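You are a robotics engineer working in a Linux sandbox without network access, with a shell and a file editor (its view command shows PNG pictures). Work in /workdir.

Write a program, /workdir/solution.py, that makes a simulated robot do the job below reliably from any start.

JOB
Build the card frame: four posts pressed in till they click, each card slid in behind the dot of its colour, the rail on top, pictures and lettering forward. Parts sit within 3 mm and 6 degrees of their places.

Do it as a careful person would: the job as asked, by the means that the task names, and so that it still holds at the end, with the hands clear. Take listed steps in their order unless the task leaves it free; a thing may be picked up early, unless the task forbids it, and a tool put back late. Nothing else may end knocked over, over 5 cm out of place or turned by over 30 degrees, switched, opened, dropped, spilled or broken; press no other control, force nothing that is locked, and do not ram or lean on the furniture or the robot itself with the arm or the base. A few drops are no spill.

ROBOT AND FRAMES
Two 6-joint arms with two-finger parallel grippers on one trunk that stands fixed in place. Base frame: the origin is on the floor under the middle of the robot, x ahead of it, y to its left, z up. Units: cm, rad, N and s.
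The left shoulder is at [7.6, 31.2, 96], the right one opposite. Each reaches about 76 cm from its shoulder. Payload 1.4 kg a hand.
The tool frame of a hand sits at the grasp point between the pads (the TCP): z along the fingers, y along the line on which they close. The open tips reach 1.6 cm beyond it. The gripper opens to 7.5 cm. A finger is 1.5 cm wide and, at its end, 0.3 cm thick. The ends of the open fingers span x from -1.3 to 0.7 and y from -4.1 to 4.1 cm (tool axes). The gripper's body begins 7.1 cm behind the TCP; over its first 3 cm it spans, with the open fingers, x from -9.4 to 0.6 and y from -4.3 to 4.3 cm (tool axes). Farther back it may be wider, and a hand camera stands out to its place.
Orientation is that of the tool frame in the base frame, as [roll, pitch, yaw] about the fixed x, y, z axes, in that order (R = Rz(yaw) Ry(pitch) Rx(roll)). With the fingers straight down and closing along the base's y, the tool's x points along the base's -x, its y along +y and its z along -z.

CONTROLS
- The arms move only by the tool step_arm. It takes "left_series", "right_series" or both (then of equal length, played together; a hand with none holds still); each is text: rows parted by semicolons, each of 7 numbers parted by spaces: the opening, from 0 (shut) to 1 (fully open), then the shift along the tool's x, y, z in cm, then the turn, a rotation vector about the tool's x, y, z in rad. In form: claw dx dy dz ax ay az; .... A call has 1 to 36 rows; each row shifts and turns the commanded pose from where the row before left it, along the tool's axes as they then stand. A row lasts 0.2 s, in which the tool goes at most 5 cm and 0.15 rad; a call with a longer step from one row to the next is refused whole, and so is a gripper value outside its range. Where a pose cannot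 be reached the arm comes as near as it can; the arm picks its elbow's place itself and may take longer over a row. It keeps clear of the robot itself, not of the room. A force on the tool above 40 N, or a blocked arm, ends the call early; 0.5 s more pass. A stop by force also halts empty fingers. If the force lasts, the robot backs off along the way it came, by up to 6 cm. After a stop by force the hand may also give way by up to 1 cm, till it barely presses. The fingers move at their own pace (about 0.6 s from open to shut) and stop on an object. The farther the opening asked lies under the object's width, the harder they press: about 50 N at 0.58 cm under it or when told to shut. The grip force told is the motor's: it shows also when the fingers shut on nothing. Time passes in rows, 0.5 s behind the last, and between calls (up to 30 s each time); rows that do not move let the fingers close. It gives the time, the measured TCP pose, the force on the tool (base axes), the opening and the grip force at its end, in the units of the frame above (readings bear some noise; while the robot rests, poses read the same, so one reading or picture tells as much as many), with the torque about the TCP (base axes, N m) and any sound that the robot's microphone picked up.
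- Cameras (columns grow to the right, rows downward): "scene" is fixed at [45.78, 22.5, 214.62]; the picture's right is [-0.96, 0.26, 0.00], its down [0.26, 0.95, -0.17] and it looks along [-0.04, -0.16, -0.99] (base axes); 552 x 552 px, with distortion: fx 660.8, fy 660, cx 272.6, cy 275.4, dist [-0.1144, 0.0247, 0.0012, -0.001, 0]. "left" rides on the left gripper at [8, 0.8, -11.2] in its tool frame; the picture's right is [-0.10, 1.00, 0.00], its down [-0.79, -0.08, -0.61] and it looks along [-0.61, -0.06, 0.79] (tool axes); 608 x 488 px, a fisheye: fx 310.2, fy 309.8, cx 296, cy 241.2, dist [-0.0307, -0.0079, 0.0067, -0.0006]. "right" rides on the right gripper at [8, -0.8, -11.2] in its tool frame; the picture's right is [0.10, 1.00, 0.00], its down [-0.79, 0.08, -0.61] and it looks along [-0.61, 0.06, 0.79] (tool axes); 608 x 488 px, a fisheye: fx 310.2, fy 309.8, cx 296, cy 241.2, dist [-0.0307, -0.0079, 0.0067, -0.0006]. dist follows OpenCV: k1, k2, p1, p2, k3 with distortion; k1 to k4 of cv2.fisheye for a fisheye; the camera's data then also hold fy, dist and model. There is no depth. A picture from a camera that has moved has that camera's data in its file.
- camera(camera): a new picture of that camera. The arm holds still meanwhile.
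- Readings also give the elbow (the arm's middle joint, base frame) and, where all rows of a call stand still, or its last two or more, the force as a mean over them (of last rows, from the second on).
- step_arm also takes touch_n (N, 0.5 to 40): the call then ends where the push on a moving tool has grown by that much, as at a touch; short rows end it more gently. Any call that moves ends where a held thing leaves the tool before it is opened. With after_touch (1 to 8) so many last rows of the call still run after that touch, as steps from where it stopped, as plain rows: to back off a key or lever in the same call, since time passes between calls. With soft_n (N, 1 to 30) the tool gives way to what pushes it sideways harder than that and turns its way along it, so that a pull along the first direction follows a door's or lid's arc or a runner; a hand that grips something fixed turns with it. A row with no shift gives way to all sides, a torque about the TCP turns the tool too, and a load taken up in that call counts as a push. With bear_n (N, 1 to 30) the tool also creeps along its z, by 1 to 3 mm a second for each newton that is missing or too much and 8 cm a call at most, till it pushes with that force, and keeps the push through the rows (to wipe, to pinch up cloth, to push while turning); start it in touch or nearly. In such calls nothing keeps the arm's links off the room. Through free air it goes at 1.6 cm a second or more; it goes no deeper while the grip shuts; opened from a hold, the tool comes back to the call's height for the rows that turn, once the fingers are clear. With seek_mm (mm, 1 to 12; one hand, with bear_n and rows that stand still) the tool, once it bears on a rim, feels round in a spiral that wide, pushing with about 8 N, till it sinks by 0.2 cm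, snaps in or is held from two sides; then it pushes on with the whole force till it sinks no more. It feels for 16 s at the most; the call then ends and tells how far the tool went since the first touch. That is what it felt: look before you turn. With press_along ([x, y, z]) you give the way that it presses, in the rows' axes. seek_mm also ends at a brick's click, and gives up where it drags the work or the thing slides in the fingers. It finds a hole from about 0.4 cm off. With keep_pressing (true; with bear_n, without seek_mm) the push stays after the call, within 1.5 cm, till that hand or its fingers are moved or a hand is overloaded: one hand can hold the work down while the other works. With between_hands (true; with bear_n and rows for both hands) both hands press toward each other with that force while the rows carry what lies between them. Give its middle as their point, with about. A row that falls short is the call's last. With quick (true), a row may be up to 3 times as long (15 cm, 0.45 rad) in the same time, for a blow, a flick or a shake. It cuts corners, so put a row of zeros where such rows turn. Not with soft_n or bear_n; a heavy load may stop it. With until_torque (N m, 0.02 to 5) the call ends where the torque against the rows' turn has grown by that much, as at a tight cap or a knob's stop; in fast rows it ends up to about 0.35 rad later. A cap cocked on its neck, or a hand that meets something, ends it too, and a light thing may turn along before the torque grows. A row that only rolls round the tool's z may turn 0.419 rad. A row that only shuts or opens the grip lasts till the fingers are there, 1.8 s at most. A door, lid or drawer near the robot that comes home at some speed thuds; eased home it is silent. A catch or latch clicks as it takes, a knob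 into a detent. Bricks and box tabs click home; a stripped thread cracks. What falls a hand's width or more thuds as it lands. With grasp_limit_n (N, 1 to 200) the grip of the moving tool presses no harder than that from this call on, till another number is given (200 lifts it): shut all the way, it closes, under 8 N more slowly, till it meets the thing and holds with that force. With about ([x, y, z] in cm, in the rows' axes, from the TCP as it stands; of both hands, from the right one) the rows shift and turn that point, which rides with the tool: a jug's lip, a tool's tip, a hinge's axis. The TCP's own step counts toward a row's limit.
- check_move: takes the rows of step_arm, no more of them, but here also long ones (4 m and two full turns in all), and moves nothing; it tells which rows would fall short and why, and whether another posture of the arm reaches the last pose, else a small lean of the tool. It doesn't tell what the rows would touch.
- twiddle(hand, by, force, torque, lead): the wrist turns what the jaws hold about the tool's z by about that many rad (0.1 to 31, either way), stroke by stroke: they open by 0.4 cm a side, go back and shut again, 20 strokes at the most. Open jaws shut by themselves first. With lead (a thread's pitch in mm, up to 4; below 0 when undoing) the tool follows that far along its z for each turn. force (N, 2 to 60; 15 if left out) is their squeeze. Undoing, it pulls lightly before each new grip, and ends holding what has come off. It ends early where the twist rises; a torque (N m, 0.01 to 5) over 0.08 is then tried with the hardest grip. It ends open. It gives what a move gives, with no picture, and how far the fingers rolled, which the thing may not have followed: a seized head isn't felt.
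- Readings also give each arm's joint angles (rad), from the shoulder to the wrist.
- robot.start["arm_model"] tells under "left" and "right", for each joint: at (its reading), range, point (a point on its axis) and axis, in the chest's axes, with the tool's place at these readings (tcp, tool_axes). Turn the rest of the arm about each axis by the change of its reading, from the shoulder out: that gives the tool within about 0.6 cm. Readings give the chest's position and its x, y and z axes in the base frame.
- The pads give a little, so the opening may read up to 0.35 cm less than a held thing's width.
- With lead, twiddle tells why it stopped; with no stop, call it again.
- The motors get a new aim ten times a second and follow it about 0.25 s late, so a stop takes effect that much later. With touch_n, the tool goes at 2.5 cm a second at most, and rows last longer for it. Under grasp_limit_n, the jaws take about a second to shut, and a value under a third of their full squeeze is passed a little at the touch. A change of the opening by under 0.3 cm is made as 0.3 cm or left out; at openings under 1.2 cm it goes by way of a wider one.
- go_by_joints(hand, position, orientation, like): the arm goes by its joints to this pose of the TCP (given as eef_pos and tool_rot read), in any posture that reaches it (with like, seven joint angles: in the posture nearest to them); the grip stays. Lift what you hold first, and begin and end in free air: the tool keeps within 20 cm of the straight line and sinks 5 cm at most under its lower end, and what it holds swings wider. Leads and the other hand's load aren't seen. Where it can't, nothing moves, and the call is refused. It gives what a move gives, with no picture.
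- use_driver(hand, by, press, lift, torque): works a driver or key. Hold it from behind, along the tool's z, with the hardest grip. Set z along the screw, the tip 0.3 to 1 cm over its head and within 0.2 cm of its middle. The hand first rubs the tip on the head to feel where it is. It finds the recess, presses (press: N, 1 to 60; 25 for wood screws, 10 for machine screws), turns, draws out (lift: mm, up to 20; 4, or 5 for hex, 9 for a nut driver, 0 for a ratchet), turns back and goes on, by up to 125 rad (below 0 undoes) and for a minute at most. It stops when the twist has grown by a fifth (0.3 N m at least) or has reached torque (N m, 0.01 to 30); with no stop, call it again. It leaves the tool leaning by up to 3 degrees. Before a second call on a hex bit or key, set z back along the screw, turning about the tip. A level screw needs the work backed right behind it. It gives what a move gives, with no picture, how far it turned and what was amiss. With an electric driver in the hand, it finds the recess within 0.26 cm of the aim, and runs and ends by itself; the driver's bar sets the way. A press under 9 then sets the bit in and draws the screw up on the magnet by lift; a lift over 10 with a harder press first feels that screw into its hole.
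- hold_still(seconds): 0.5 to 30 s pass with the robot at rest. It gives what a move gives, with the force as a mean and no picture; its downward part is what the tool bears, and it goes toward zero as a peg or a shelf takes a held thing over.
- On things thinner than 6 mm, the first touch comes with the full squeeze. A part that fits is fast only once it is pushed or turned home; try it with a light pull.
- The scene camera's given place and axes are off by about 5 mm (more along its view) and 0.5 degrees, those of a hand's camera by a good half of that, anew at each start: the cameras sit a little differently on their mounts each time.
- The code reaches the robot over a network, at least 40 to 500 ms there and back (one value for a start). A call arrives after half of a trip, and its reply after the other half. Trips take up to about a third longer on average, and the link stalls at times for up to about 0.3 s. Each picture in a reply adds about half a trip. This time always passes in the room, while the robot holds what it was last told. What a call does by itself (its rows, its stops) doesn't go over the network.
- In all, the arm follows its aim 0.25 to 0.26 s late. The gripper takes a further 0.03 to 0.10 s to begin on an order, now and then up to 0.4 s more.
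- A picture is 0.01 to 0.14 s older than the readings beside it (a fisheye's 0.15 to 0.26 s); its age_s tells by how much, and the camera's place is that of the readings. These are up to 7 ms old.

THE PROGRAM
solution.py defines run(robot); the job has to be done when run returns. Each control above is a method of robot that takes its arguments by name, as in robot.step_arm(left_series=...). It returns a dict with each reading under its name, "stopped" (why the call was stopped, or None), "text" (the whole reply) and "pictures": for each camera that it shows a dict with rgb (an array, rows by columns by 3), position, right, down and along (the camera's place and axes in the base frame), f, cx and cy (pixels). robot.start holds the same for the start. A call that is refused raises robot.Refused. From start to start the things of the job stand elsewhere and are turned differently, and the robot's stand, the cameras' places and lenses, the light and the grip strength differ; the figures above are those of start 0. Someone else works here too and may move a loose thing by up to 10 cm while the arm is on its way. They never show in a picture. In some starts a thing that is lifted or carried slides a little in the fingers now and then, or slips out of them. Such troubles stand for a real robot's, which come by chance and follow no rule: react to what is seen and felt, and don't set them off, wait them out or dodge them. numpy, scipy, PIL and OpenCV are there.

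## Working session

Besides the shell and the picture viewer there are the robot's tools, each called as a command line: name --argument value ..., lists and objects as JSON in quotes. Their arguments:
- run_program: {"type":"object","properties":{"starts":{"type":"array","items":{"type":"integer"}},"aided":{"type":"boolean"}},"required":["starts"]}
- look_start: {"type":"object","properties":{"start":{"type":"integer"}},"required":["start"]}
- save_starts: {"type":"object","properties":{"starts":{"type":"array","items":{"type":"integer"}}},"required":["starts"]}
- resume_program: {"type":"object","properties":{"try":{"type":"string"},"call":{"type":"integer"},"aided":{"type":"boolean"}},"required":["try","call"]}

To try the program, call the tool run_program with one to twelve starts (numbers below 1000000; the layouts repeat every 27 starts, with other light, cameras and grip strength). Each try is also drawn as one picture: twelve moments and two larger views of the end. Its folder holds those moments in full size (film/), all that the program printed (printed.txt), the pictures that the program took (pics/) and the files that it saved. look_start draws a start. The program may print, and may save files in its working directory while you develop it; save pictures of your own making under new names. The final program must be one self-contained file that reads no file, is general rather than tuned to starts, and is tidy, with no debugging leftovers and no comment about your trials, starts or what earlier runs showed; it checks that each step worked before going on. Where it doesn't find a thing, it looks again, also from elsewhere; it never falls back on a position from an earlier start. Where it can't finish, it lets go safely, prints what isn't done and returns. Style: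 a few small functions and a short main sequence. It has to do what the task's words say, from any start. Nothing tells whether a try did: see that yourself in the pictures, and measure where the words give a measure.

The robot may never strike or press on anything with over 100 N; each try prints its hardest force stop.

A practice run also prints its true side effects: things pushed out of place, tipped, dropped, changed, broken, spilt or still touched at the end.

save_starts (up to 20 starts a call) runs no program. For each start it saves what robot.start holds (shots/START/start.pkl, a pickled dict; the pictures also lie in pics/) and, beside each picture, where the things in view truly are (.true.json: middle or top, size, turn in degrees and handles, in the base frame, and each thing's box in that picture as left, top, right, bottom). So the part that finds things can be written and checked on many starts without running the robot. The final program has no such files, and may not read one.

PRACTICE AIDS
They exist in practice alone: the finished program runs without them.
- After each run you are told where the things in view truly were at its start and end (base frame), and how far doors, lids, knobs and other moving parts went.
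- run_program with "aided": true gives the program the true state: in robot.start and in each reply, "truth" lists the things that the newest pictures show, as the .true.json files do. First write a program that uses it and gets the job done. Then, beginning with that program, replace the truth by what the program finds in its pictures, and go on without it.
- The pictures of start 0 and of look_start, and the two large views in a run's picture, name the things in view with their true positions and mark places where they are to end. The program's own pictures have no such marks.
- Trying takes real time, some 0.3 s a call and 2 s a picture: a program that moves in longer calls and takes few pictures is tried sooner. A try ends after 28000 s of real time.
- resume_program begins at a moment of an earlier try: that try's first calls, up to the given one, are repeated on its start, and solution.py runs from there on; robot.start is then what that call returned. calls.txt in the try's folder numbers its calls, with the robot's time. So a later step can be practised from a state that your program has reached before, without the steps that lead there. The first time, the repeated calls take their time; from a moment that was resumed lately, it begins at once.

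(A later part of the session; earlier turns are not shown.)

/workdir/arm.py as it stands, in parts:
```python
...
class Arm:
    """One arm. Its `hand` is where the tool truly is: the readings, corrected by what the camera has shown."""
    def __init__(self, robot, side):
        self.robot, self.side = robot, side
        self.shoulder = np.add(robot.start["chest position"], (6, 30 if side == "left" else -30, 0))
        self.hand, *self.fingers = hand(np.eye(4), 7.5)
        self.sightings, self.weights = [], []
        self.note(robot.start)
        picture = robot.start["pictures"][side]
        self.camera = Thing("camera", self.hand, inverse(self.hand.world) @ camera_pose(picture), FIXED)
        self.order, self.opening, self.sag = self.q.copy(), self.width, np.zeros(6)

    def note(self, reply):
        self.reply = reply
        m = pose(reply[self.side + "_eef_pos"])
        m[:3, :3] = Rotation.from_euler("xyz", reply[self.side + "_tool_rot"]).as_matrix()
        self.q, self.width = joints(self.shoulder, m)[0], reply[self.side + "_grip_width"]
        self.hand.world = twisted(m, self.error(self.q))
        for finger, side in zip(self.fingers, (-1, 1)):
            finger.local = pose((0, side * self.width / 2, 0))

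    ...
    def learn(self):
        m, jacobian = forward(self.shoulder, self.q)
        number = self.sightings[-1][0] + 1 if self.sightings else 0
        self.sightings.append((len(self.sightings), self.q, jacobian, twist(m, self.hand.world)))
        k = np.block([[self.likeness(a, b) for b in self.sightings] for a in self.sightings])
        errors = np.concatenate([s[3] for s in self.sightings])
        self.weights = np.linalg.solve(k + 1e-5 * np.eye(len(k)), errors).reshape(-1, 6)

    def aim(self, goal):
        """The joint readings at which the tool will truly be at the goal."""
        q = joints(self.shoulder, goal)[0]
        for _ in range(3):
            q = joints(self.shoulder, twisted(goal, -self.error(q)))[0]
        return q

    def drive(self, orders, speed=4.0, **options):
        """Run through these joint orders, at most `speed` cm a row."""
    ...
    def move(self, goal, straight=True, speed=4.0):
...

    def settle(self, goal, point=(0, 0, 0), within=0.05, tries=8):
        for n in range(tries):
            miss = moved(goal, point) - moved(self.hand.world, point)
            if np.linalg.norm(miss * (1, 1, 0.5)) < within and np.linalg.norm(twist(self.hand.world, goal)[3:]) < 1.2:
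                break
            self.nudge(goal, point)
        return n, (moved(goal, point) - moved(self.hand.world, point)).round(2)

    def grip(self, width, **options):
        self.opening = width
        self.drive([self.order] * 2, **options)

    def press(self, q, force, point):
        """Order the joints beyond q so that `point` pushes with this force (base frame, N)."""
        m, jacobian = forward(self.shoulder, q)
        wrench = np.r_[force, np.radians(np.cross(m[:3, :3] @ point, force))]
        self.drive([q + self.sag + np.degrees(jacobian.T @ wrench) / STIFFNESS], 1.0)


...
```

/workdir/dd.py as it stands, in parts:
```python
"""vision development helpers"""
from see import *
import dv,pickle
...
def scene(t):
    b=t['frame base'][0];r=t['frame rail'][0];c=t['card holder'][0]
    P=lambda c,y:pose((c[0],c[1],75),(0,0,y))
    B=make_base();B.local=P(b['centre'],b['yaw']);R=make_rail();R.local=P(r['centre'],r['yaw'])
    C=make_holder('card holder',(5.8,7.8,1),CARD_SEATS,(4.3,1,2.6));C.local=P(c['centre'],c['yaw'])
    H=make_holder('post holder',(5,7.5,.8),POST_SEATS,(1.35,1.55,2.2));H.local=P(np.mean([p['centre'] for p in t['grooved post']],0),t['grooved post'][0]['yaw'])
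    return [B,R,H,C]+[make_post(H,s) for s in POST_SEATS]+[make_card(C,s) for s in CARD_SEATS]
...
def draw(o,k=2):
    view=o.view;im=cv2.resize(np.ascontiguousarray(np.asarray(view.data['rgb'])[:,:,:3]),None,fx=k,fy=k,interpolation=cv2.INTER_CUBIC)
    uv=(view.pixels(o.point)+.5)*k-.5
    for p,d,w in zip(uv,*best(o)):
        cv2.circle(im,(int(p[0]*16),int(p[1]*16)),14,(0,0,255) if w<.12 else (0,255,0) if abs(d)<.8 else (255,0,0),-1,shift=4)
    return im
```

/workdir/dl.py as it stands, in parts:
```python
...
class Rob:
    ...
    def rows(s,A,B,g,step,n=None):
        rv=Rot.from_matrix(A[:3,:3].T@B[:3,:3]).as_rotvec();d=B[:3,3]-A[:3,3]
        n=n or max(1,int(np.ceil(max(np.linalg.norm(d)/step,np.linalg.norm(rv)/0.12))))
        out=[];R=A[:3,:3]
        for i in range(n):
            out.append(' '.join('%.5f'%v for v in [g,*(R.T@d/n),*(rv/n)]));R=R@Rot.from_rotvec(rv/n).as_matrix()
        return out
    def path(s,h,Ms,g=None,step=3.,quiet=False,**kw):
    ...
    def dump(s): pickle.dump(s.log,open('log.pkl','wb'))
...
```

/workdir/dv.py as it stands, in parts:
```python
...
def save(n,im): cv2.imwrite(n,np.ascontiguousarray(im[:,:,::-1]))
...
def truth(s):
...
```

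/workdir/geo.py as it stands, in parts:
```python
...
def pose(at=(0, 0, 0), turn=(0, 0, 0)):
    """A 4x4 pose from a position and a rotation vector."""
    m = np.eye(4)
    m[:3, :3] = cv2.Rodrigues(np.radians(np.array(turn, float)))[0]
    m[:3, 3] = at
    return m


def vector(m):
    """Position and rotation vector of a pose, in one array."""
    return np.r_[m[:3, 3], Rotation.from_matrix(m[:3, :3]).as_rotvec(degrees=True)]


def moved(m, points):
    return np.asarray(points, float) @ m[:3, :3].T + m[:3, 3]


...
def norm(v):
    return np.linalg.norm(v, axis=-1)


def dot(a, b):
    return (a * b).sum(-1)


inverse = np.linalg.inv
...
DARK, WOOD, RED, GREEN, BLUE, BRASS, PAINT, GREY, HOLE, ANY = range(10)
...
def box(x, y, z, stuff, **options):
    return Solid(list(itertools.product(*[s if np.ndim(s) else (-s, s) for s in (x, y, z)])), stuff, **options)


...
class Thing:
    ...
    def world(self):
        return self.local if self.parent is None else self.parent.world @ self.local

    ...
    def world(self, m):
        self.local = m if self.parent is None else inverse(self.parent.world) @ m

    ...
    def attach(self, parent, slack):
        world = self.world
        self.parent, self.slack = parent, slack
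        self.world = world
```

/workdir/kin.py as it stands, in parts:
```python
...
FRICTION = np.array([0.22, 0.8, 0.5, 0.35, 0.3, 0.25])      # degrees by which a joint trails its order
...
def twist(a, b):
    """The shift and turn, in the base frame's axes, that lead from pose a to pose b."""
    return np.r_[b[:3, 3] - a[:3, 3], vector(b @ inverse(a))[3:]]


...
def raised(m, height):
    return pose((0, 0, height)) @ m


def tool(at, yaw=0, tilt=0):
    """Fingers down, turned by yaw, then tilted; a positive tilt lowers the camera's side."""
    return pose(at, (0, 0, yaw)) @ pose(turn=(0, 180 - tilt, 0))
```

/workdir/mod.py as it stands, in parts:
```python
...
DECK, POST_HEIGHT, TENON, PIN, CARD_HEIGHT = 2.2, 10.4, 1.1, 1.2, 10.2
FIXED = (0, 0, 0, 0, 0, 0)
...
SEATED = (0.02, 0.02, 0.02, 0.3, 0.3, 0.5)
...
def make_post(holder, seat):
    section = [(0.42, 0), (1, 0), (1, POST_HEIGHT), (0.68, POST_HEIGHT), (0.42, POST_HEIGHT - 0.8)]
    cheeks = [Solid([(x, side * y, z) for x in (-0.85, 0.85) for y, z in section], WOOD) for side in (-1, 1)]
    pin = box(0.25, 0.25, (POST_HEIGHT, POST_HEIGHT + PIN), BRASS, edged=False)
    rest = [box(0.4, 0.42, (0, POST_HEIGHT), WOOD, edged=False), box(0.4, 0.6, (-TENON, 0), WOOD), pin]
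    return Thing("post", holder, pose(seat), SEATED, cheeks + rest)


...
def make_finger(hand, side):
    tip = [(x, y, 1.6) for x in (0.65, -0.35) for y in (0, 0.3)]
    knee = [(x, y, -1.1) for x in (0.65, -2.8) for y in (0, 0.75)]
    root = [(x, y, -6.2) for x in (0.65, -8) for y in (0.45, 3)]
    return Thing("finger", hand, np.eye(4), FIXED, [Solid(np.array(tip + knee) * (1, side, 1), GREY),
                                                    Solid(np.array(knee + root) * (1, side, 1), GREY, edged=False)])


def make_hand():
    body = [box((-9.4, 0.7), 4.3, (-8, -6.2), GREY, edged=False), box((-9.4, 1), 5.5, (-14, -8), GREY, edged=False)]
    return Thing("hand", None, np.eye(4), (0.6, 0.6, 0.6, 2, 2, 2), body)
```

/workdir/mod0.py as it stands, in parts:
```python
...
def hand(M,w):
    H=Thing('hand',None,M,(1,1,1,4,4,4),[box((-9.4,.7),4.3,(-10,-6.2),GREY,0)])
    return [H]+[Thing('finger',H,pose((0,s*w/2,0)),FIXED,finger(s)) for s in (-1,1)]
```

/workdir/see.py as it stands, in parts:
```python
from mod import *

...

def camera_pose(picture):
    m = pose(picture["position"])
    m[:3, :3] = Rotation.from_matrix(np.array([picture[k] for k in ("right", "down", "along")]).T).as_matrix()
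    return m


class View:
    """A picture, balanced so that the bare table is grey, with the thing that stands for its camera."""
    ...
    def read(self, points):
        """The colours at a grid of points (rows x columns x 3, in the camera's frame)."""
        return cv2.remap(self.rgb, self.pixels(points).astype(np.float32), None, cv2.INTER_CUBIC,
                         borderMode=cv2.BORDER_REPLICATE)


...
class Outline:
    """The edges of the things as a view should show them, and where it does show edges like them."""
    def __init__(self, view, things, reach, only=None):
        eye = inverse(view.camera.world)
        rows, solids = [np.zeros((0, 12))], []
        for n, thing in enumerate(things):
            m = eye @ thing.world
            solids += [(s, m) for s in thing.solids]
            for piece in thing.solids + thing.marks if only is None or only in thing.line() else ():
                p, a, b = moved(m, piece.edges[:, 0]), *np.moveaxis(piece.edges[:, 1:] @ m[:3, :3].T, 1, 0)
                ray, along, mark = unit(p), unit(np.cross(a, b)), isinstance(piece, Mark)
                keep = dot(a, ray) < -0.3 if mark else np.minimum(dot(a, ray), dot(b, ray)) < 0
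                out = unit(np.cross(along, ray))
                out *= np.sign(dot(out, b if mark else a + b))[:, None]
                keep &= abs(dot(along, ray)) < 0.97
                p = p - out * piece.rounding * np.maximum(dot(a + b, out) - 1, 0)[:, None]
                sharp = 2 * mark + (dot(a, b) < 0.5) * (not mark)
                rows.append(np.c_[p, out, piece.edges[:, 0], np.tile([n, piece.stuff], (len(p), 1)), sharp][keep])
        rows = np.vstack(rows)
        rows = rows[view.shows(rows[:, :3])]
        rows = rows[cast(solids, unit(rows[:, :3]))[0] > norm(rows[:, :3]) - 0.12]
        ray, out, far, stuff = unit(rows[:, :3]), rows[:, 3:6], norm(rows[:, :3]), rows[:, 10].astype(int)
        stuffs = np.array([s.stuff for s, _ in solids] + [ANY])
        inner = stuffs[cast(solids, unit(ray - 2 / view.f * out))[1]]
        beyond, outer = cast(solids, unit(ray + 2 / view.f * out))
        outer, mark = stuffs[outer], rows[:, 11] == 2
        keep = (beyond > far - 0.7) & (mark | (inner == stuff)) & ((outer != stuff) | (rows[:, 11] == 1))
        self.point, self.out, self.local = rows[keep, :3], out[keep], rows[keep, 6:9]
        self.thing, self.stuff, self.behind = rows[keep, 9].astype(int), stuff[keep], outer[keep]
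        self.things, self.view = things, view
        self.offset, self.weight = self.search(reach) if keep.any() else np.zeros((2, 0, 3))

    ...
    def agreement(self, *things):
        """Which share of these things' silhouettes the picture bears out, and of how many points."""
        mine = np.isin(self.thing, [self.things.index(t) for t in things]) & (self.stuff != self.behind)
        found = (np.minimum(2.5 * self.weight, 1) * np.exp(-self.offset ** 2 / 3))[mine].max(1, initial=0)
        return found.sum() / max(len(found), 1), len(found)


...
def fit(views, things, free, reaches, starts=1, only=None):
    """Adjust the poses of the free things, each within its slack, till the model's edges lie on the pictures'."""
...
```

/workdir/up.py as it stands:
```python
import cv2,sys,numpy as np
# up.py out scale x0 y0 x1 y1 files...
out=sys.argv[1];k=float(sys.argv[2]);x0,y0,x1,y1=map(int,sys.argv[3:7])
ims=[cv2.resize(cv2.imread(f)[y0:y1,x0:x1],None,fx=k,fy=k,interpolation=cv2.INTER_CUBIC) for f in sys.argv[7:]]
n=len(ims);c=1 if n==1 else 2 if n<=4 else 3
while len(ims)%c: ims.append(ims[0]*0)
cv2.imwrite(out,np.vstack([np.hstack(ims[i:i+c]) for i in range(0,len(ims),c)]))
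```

View /workdir/v/a.png

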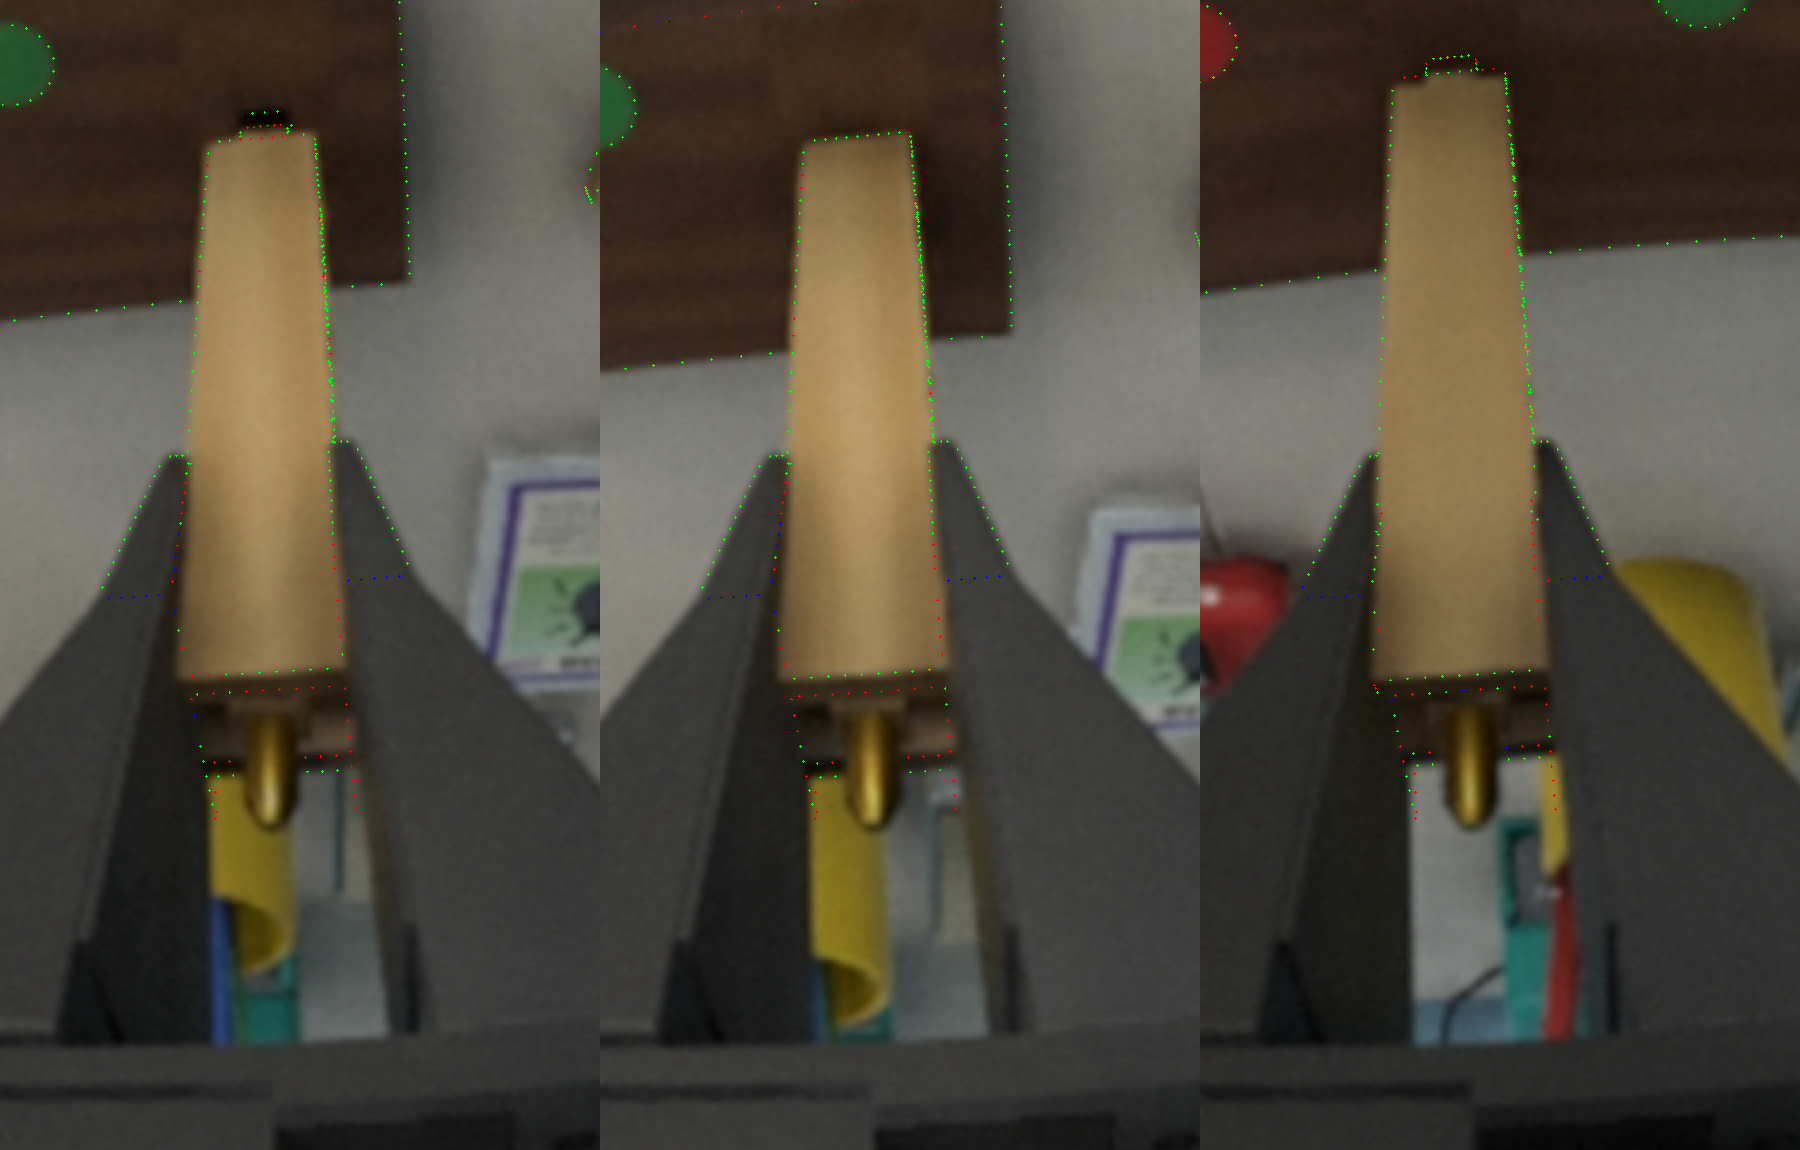

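```bash
cd /workdir && python3 - <<'E'
s=open('see.py').read()
s=s.replace('''                p = p - out * piece.rounding * np.maximum(dot(a + b, out) - 1, 0)[:, None]
''','''                inset = piece.rounding * np.maximum(dot(a + b, out) - 1, 0)
''').replace("> norm(rows[:, :3]) - 0.12]","> norm(rows[:, :3]) - 0.08]").replace("np.zeros((0, 12))","np.zeros((0, 13))").replace("(len(p), 1)), sharp]","(len(p), 1)), sharp, inset]")
s=s.replace("self.point, self.out, self.local = rows[keep, :3], out[keep], rows[keep, 6:9]","self.point, self.out, self.local = (rows[:, :3] - out * rows[:, 12:])[keep], out[keep], rows[keep, 6:9]")
open('see.py','w').write(s)
s=open('mod.py').read()
s=s.replace("box(0.4, 0.6, (-TENON, 0), WOOD)","box(0.35, 0.45, (-TENON, 0), WOOD, edged=False)")
open('mod.py','w').write(s)
s=open('arm.py').read()
s=s.replace("from mod import *","from see import *")
s=s.replace("self.hand, *self.fingers = hand(np.eye(4), 7.5)","self.hand = make_hand()\n        self.fingers = [make_finger(self.hand, side) for side in (-1, 1)]")
s=s.replace("camera_pose(picture), FIXED)\n","camera_pose(picture), (0.3,) * 6)\n        fit([View(picture, self.camera)], [self.hand] + self.fingers, [self.camera], (12, 4, 3))\n")
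s=s[:s.index("def camera_pose")]
s=s.replace("        self.reply = reply\n","        self.reply = reply\n        extra=[l for l in reply['text'].split('\\n') if not l.startswith(('time_s','left_','right_','chest','left joints','right joints'))]\n        if extra: print('TEXT',extra[:3],file=open('log.txt','a'))\n")
s=s.replace("    def settle(","""    def approach(self, goal, depth=0.0):
        \"\"\"Back off a little and come down to the goal again, so that every joint trails its order as before.\"\"\"
        q = self.aim(goal)
        down = self.aim(raised(goal, -1)) - q
        way = np.where(abs(down) > 0.1, np.sign(down), 1) * FRICTION
        order = q + self.sag + way
        self.drive([order - 4 * way] * 2 + list(np.linspace(order - 4 * way, order, 5)[1:]) + list(order + np.outer(np.arange(0.3, depth + 0.01, 0.3), down)))
        if not depth:
            self.sag += 0.4 * np.clip(q - self.q, -0.5, 0.5)

    def settle(""")
open('arm.py','w').write(s)
E
cat > ex.py <<'E'
"""experiment helpers"""
import sys,pickle
from arm import *
from dd import scene,draw,dv
def log(*a): print(*a,file=open('log.txt','a'),flush=True)
N=[0]
def look(A,things,free=(),reaches=(16,8),tag='',learn=True,held=None):
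    p=A.robot.camera(camera=A.side)['pictures'][A.side]
    v=View(p,A.camera);before=A.hand.world;T=things+[A.hand]+A.fingers
    if held: fit([v],T,[held],(12,5),starts=8,only=held)
    fit([v],T,[A.hand],reaches,starts=4);fit([v],T,[A.hand]+list(free)+([held] if held else []),(4,3))
    o=Outline(v,T,3)
    if learn: A.learn()
    N[0]+=1;dv.save('%02d_%s.png'%(N[0],tag),draw(o))
    pickle.dump((p,[(t.name,t.world) for t in things],A.hand.world,A.q,A.width,A.camera.local),open('%02d.pkl'%N[0],'wb'))
    log('look',N[0],tag,'%.2f %d'%o.agreement(*things),'jump',twist(before,A.hand.world).round(2))
E
cat > solution.py <<'E'
import sys; sys.path.insert(0,'/workdir')
from ex import *
def run(robot):
    A=Arm(robot,'left');O=Arm(robot,'right');things=scene(dv.truth(2));B,R,H,C=things[:4];P=things[4:8]
    O.move(tool((33,-28,99),30,10),False);look(O,things,reaches=(36,16,6),tag='s')
    A.move(tool((36,22,99),-10,10),False);look(A,things,reaches=(36,16,6),tag='s');look(A,things,things[:4],tag='s')
    for p,sx,tilt in ((P[0],-12.6,15),(P[1],-4.2,20)):
        G=tool((-0,-.5,9.0),90,tilt)
        A.opening=4
        A.move(raised(p.world@G,8),False);A.move(raised(p.world@G,3.5));look(A,things,[H],tag='near')
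        A.move(p.world@G,speed=1.5);look(A,things,[H],tag='at');A.settle(p.world@G,within=.15,tries=3)
        A.grip(0);look(A,things,[H,p],tag='shut')
        p.attach(A.hand,(.05,.1,.1,2,.3,.3))
        A.move(raised(A.hand.world,2.5),speed=1);A.move(raised(A.hand.world,12.5))
        if sx<-10:
            A.move(pose((40,2,91),(0,0,-90))@inverse(p.local),False)
            O.move(tool((38,-12,90),80,50),False);O.move(tool((39.5,-2,89.5),80,50));look(O,things,tag='tenon',learn=False)
            A.move(pose((40,2,91),(0,0,-180))@inverse(p.local));look(O,things,tag='tenon',learn=False)
            O.move(tool((38,-12,92),80,50));O.move(tool((33,-28,99),30,10),False)
        goal=lambda z:B.world@pose((sx,0,2.2+z))@inverse(p.local)
        A.move(goal(15),False);A.move(goal(3));look(A,things,[B],tag='over',held=p);log('in hand',vector(inverse(p.local)))
        A.move(goal(1.6),speed=1)
        for k in range(2):
            A.approach(goal(1.6));look(A,things,[B],tag='hover',held=p);log('rel',vector(inverse(B.world)@p.world))
        for k in range(6):
            A.approach(goal(1.6),.9);log('peck',vector(inverse(B.world)@p.world),A.reply['left_ft_force']);look(A,things,[B],tag='in',held=p);rel=vector(inverse(B.world)@p.world);log('rel',rel)
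            if rel[2]<3.05: break
        tip=moved(p.local,(0,0,-1.1))
        for F in (0,2,5,10,15,20,25):
            A.press(A.aim(goal(0)),(0,0,-F),tip);log(F,'rel',vector(inverse(B.world)@p.world)[:3],A.reply['left_ft_force'])
        A.press(A.aim(goal(0)),(0,0,0),tip)
        look(A,things,[B],tag='pressed',held=p);log('rel',vector(inverse(B.world)@p.world))
        p.attach(B,SEATED)
        if sx==-4.2:
            for d in (1.5,3,3):
                m=A.hand.world;A.move(pose((d,0,0))@m,speed=.7);log(A.reply['left_ft_force'],A.order-A.q);B.world=pose((*twist(m,A.hand.world)[:2],0))@B.world;B.slack=(1,1,0,0,0,4);look(A,things,[B],tag='drag');log(vector(B.world))
        A.grip(3.5);A.move(raised(A.hand.world,7),speed=2);look(A,things,[p,B],tag='off');log('rel',vector(p.local))
E
```

```text
(no output)
```

run_program --starts '[2]'

```text
start 2: the program ran to its end; ended at 162 s after 102 calls; force stops 0; side effects: none; picture: runs/012_start2/film.png
truly, at the start (base frame, cm): frame base middle [46.5, 6.4, 76.1], turned -87.0 degrees; prize card middle [46.2, -21.9, 81.1], turned -103.0 degrees; prize card middle [41.0, -18.2, 81.1], turned -103.0 degrees; prize card middle [34.6, -19.2, 81.1], turned -103.0 degrees; frame rail middle [34.1, 6.9, 75.8], turned -82.0 degrees; grooved post middle [38.0, 35.7, 82.4], turned -103.0 degrees; grooved post middle [47.7, 33.4, 82.4], turned -103.0 degrees; grooved post middle [36.7, 30.2, 82.4], turned -103.0 degrees; grooved post middle [46.4, 28.0, 82.4], turned -103.0 degrees; card holder middle [40.7, -19.4, 76.3], turned -103.0 degrees; post holder middle [42.2, 31.8, 76.1], turned -103.0 degrees; block battery middle [58.5, -8.5, 75.8], turned -90.0 degrees; plastic drawer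 tag middle [57.0, -18.0, 75.3], turned -90.0 degrees; battery tester test button middle [62.7, 1.0, 77.8], slid to -0.0 (shut 0.0, open 0.3); block battery middle [63.5, -8.5, 75.8], turned -90.0 degrees; tag printer clear button middle [62.4, -18.2, 78.8], slid to -0.0 (shut 0.0, open 0.3)
truly, at the end (base frame, cm): frame base middle [46.5, 6.4, 76.1], turned -87.0 degrees; prize card middle [46.2, -21.9, 81.1], turned -103.0 degrees; prize card middle [41.0, -18.2, 81.1], turned -103.0 degrees; prize card middle [34.6, -19.2, 81.1], turned -103.0 degrees; frame rail middle [34.1, 6.9, 75.8], turned -82.0 degrees; grooved post middle [45.9, 19.0, 82.5], turned -87.0 degrees; grooved post middle [47.7, 33.4, 82.4], turned -103.0 degrees; grooved post middle [54.0, 9.5, 81.4], turned -87.0 degrees; grooved post middle [46.4, 28.0, 82.4], turned -103.0 degrees; colored pencil middle [64.0, 16.4, 83.3], turned 0.0 degrees; colored pencil middle [66.5, 12.1, 83.3], turned 0.0 degrees; colored pencil middle [69.0, 16.5, 83.3], turned 0.0 degrees; battery tester test button middle [62.7, 1.0, 77.8], slid to -0.0 (shut 0.0, open 0.3); pencil cup middle [66.5, 15.0, 79.0], turned 0.0 degrees; battery tester middle [66.5, 1.0, 76.7], turned -90.0 degrees; card holder middle [40.7, -19.4, 76.3], turned -103.0 degrees
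truly, parts that move: battery tester test button slides from 0 (shut) to 3 (open) mm: -0 at the start, -0 to -0 on the way, -0 at the end; tag printer clear button slides from 0 (shut) to 3 (open) mm: -0 at the start, -0 to -0 on the way, -0 at the end; tag printer print button slides from 0 (shut) to 3 (open) mm: -0 at the start, -0 to -0 on the way, -0 at the end; tag printer m button slides from 0 (shut) to 3 (open) mm: -0 at the start, -0 to -0 on the way, -0 at the end
```

```bash
cd /workdir && cat runs/012_start2/log.txt | cut -c1-200; cd runs/012_start2; python3 ../../up.py ../../v/a.png 6 220 130 380 330 $(ls pics/*right.png | tail -2)
```

```text
look 1 s 0.90 1094 jump [-0.05  0.04  0.24 -0.26  0.15  0.1 ]
look 2 s 0.88 1248 jump [0.09 0.48 0.06 1.91 2.35 2.58]
look 3 s 0.89 1248 jump [-0.03  0.04  0.02 -0.03 -0.02  0.02]
look 4 near 0.88 966 jump [ 0.08 -0.42 -0.08 -0.5   0.2   0.11]
look 5 at 0.90 907 jump [ 0.03 -0.08 -0.03 -0.09 -0.05  0.1 ]
look 6 shut 0.89 752 jump [-0.02  0.05 -0.06  0.09  0.08 -0.08]
look 7 tenon 0.88 824 jump [-0.   -0.46 -0.35 -0.42  0.29 -0.17]
TEXT ['left hand out of reach, approached as far as the arm can: row 9 (row 9: the arm would meet the other arm; short by 0.0 cm and 0.07 rad)']
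STOP None
look 8 tenon 0.88 829 jump [-0.02  0.01 -0.01  0.01 -0.08 -0.02]
look 9 over 0.94 619 jump [-0.17 -0.   -0.01  0.11  0.14  0.1 ]
in hand [   0.01   -0.49    9.09 -119.58  118.54   16.44]
look 10 hover 0.94 622 jump [-0.03 -0.23 -0.01 -0.    0.14 -0.33]
rel [-12.11   0.14   4.08   0.31  -0.86  -0.59]
look 11 hover 0.93 606 jump [ 0.02  0.02 -0.01  0.1  -0.08  0.01]
rel [-12.56   0.19   3.74   0.07  -0.14  -0.11]
peck [-12.52  -0.01   3.13  -0.21  -0.25   0.08] [-1.0, -0.5, 1.9]
look 12 in 0.93 601 jump [ 0.02  0.    0.01 -0.07  0.09  0.09]
rel [-12.5    0.02   3.13  -0.24  -0.34   0.13]
peck [-12.49  -0.02   3.14   0.05  -0.29   0.02] [0.4, -0.5, 1.2]
look 13 in 0.93 601 jump [-0.01  0.01  0.01 -0.07 -0.03 -0.06]
rel [-12.5   -0.01   3.15   0.18  -0.32  -0.  ]
peck [-12.56  -0.04   3.05  -0.1   -0.15   0.05] [-0.2, -0.6, 0.1]
look 14 in 0.93 598 jump [-0.02 -0.01  0.    0.08 -0.17  0.03]
rel [-12.56  -0.04   3.05   0.08  -0.09   0.12]
peck [-12.48   0.08   3.2   -0.08  -0.13   0.29] [-2.0, -0.6, 1.1]
look 15 in 0.93 600 jump [ 0.02  0.02  0.01 -0.08  0.1  -0.01]
rel [-12.49   0.05   3.23  -0.33  -0.21   0.29]
peck [-12.43   0.06   3.25  -0.17  -0.29  -0.13] [-0.4, -1.2, 1.2]
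look 16 in 0.94 602 jump [ 0.   -0.   -0.01  0.11  0.    0.09]
rel [-12.45   0.07   3.22  -0.28  -0.15  -0.03]
peck [-12.54  -0.01   3.12  -0.1   -0.04   0.11] [0.1, 0.1, 1.7]
look 17 in 0.93 598 jump [-0.   -0.01  0.02 -0.08 -0.15 -0.06]
rel [-12.51   0.01   3.13   0.07  -0.09   0.05]
0 rel [-12.38  -0.01   3.13] [-4.0, 1.2, 1.3]
2 rel [-12.54  -0.18   2.57] [-2.3, -0.4, -0.6]
5 rel [-12.54  -0.23   2.27] [-1.4, 0.6, 2.1]
10 rel [-12.54  -0.27   2.17] [0.7, 0.5, 7.6]
15 rel [-12.57  -0.44   2.05] [-1.8, 0.4, 11.5]
20 rel [-12.55  -0.57   1.95] [1.4, -1.0, 15.7]
TEXT ['heard: snap']
25 rel [-12.6   -0.62   1.72] [1.4, -0.3, 19.9]
look 18 pressed 0.93 589 jump [-0.    0.03 -0.08  0.16  0.11  0.09]
rel [-12.62  -0.08   2.26  -0.15   0.05   0.11]
look 19 off 0.94 693 jump [-0.03 -0.02 -0.11 -0.02  0.1   0.02]
rel [-12.63  -0.08   2.26  -0.22   0.07   0.15]
look 20 near 0.88 1120 jump [-0.06  0.23 -0.07 -0.08 -0.07  0.38]
look 21 at 0.88 1043 jump [ 0.02  0.07  0.06  0.03 -0.05 -0.13]
look 22 shut 0.88 947 jump [ 0.02 -0.01 -0.08  0.04 -0.    0.09]
look 23 over 0.92 663 jump [-0.07 -0.01 -0.07  0.14 -0.04 -0.04]
in hand [   0.01   -0.43    8.86 -116.06  115.35   20.93]
look 24 hover 0.91 640 jump [ 0.04  0.    0.05 -0.09  0.04 -0.01]
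rel [-4.06  0.08  4.15  0.25 -0.27 -0.24]
look 25 hover 0.92 640 jump [-0.   -0.01 -0.    0.05  0.04  0.06]
rel [-4.07 -0.02  4.04  0.21  0.07 -0.01]
peck [-4.09 -0.13  3.17  0.08 -0.05 -0.17] [-0.5, 0.4, 3.0]
look 26 in 0.92 642 jump [ 0.01  0.03  0.04 -0.   -0.03 -0.  ]
rel [-4.11 -0.12  3.21  0.08 -0.1  -0.26]
peck [-4.11 -0.07  3.22  0.08 -0.1  -0.14] [-3.1, 0.6, 4.5]
look 27 in 0.92 642 jump [-0.02 -0.01  0.02 -0.   -0.06  0.01]
rel [-4.09 -0.1   3.24  0.08 -0.1  -0.17]
peck [-4.    0.01  3.34  0.2  -0.26 -0.12] [0.1, -0.9, 5.1]
look 28 in 0.92 636 jump [ 0.   -0.01 -0.02  0.02  0.04 -0.09]
rel [-3.98 -0.02  3.32 -0.03 -0.3  -0.27]
peck [-4.1  -0.14  3.22 -0.14 -0.08 -0.19] [-1.9, 1.3, 3.0]
look 29 in 0.92 642 jump [ 0.02  0.01 -0.   -0.04  0.02  0.06]
rel [-4.1  -0.1   3.23 -0.02 -0.14 -0.15]
peck [-4.08  0.01  3.28  0.11 -0.02  0.06] [-0.8, 0.1, 2.7]
look 30 in 0.92 635 jump [-0.    0.    0.02 -0.08  0.04 -0.  ]
rel [-4.07 -0.01  3.3  -0.01 -0.1  -0.05]
peck [-4.06 -0.03  3.3  -0.02 -0.16 -0.18] [0.8, -1.0, 7.3]
look 31 in 0.93 636 jump [ 0.    0.01 -0.    0.18 -0.05  0.1 ]
rel [-4.1  -0.06  3.32  0.03 -0.04 -0.02]
0 rel [-3.97 -0.07  3.36] [1.0, -1.7, 6.6]
2 rel [-4.03 -0.1   3.27] [0.6, 0.0, 9.0]
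5 rel [-4.08 -0.12  3.23] [1.1, -0.9, 10.2]
10 rel [-4.08 -0.21  3.09] [-0.5, 0.4, 15.3]
15 rel [-4.04 -0.35  2.95] [-0.4, 0.4, 17.7]
20 rel [-4.22 -0.7   2.7 ] [-1.2, 0.7, 20.7]
25 rel [-4.35 -0.97  2.22] [-1.8, -0.6, 24.4]
look 32 pressed 0.92 639 jump [-0.05  0.02 -0.01  0.04  0.03 -0.  ]
rel [-4.11 -0.03  3.3   0.47  0.02 -0.35]
[-5.3, 2.2, 0.6] [ 0.27  1.33 -0.25 -0.3   0.36 -0.21]
look 33 drag 0.52 549 jump [ 0.09 -0.01 -0.02 -0.19  0.09 -0.04]
[ 46.91   6.31  75.     0.     0.   -88.8 ]
[-4.8, 0.8, -1.4] [ 0.21  0.98 -0.14  0.74  0.73 -0.06]
look 34 drag 0.23 476 jump [-0.03 -0.02  0.23 -0.4   0.31  0.13]
[ 50.1    5.89  75.     0.     0.   -89.07]
[-5.1, 1.8, -0.9] [ 0.35  0.42  1.22 -0.47  0.58 -0.37]
look 35 drag 0.13 416 jump [-0.45 -0.17 -0.14  1.51 -4.98 -0.88]
[ 53.34   5.45  75.     0.     0.   -88.9 ]
look 36 off 0.29 529 jump [-0.86  0.16  2.16 -0.45  0.13 -1.34]
rel [-4.11 -0.02  3.3   0.44  0.05 -0.57]
```

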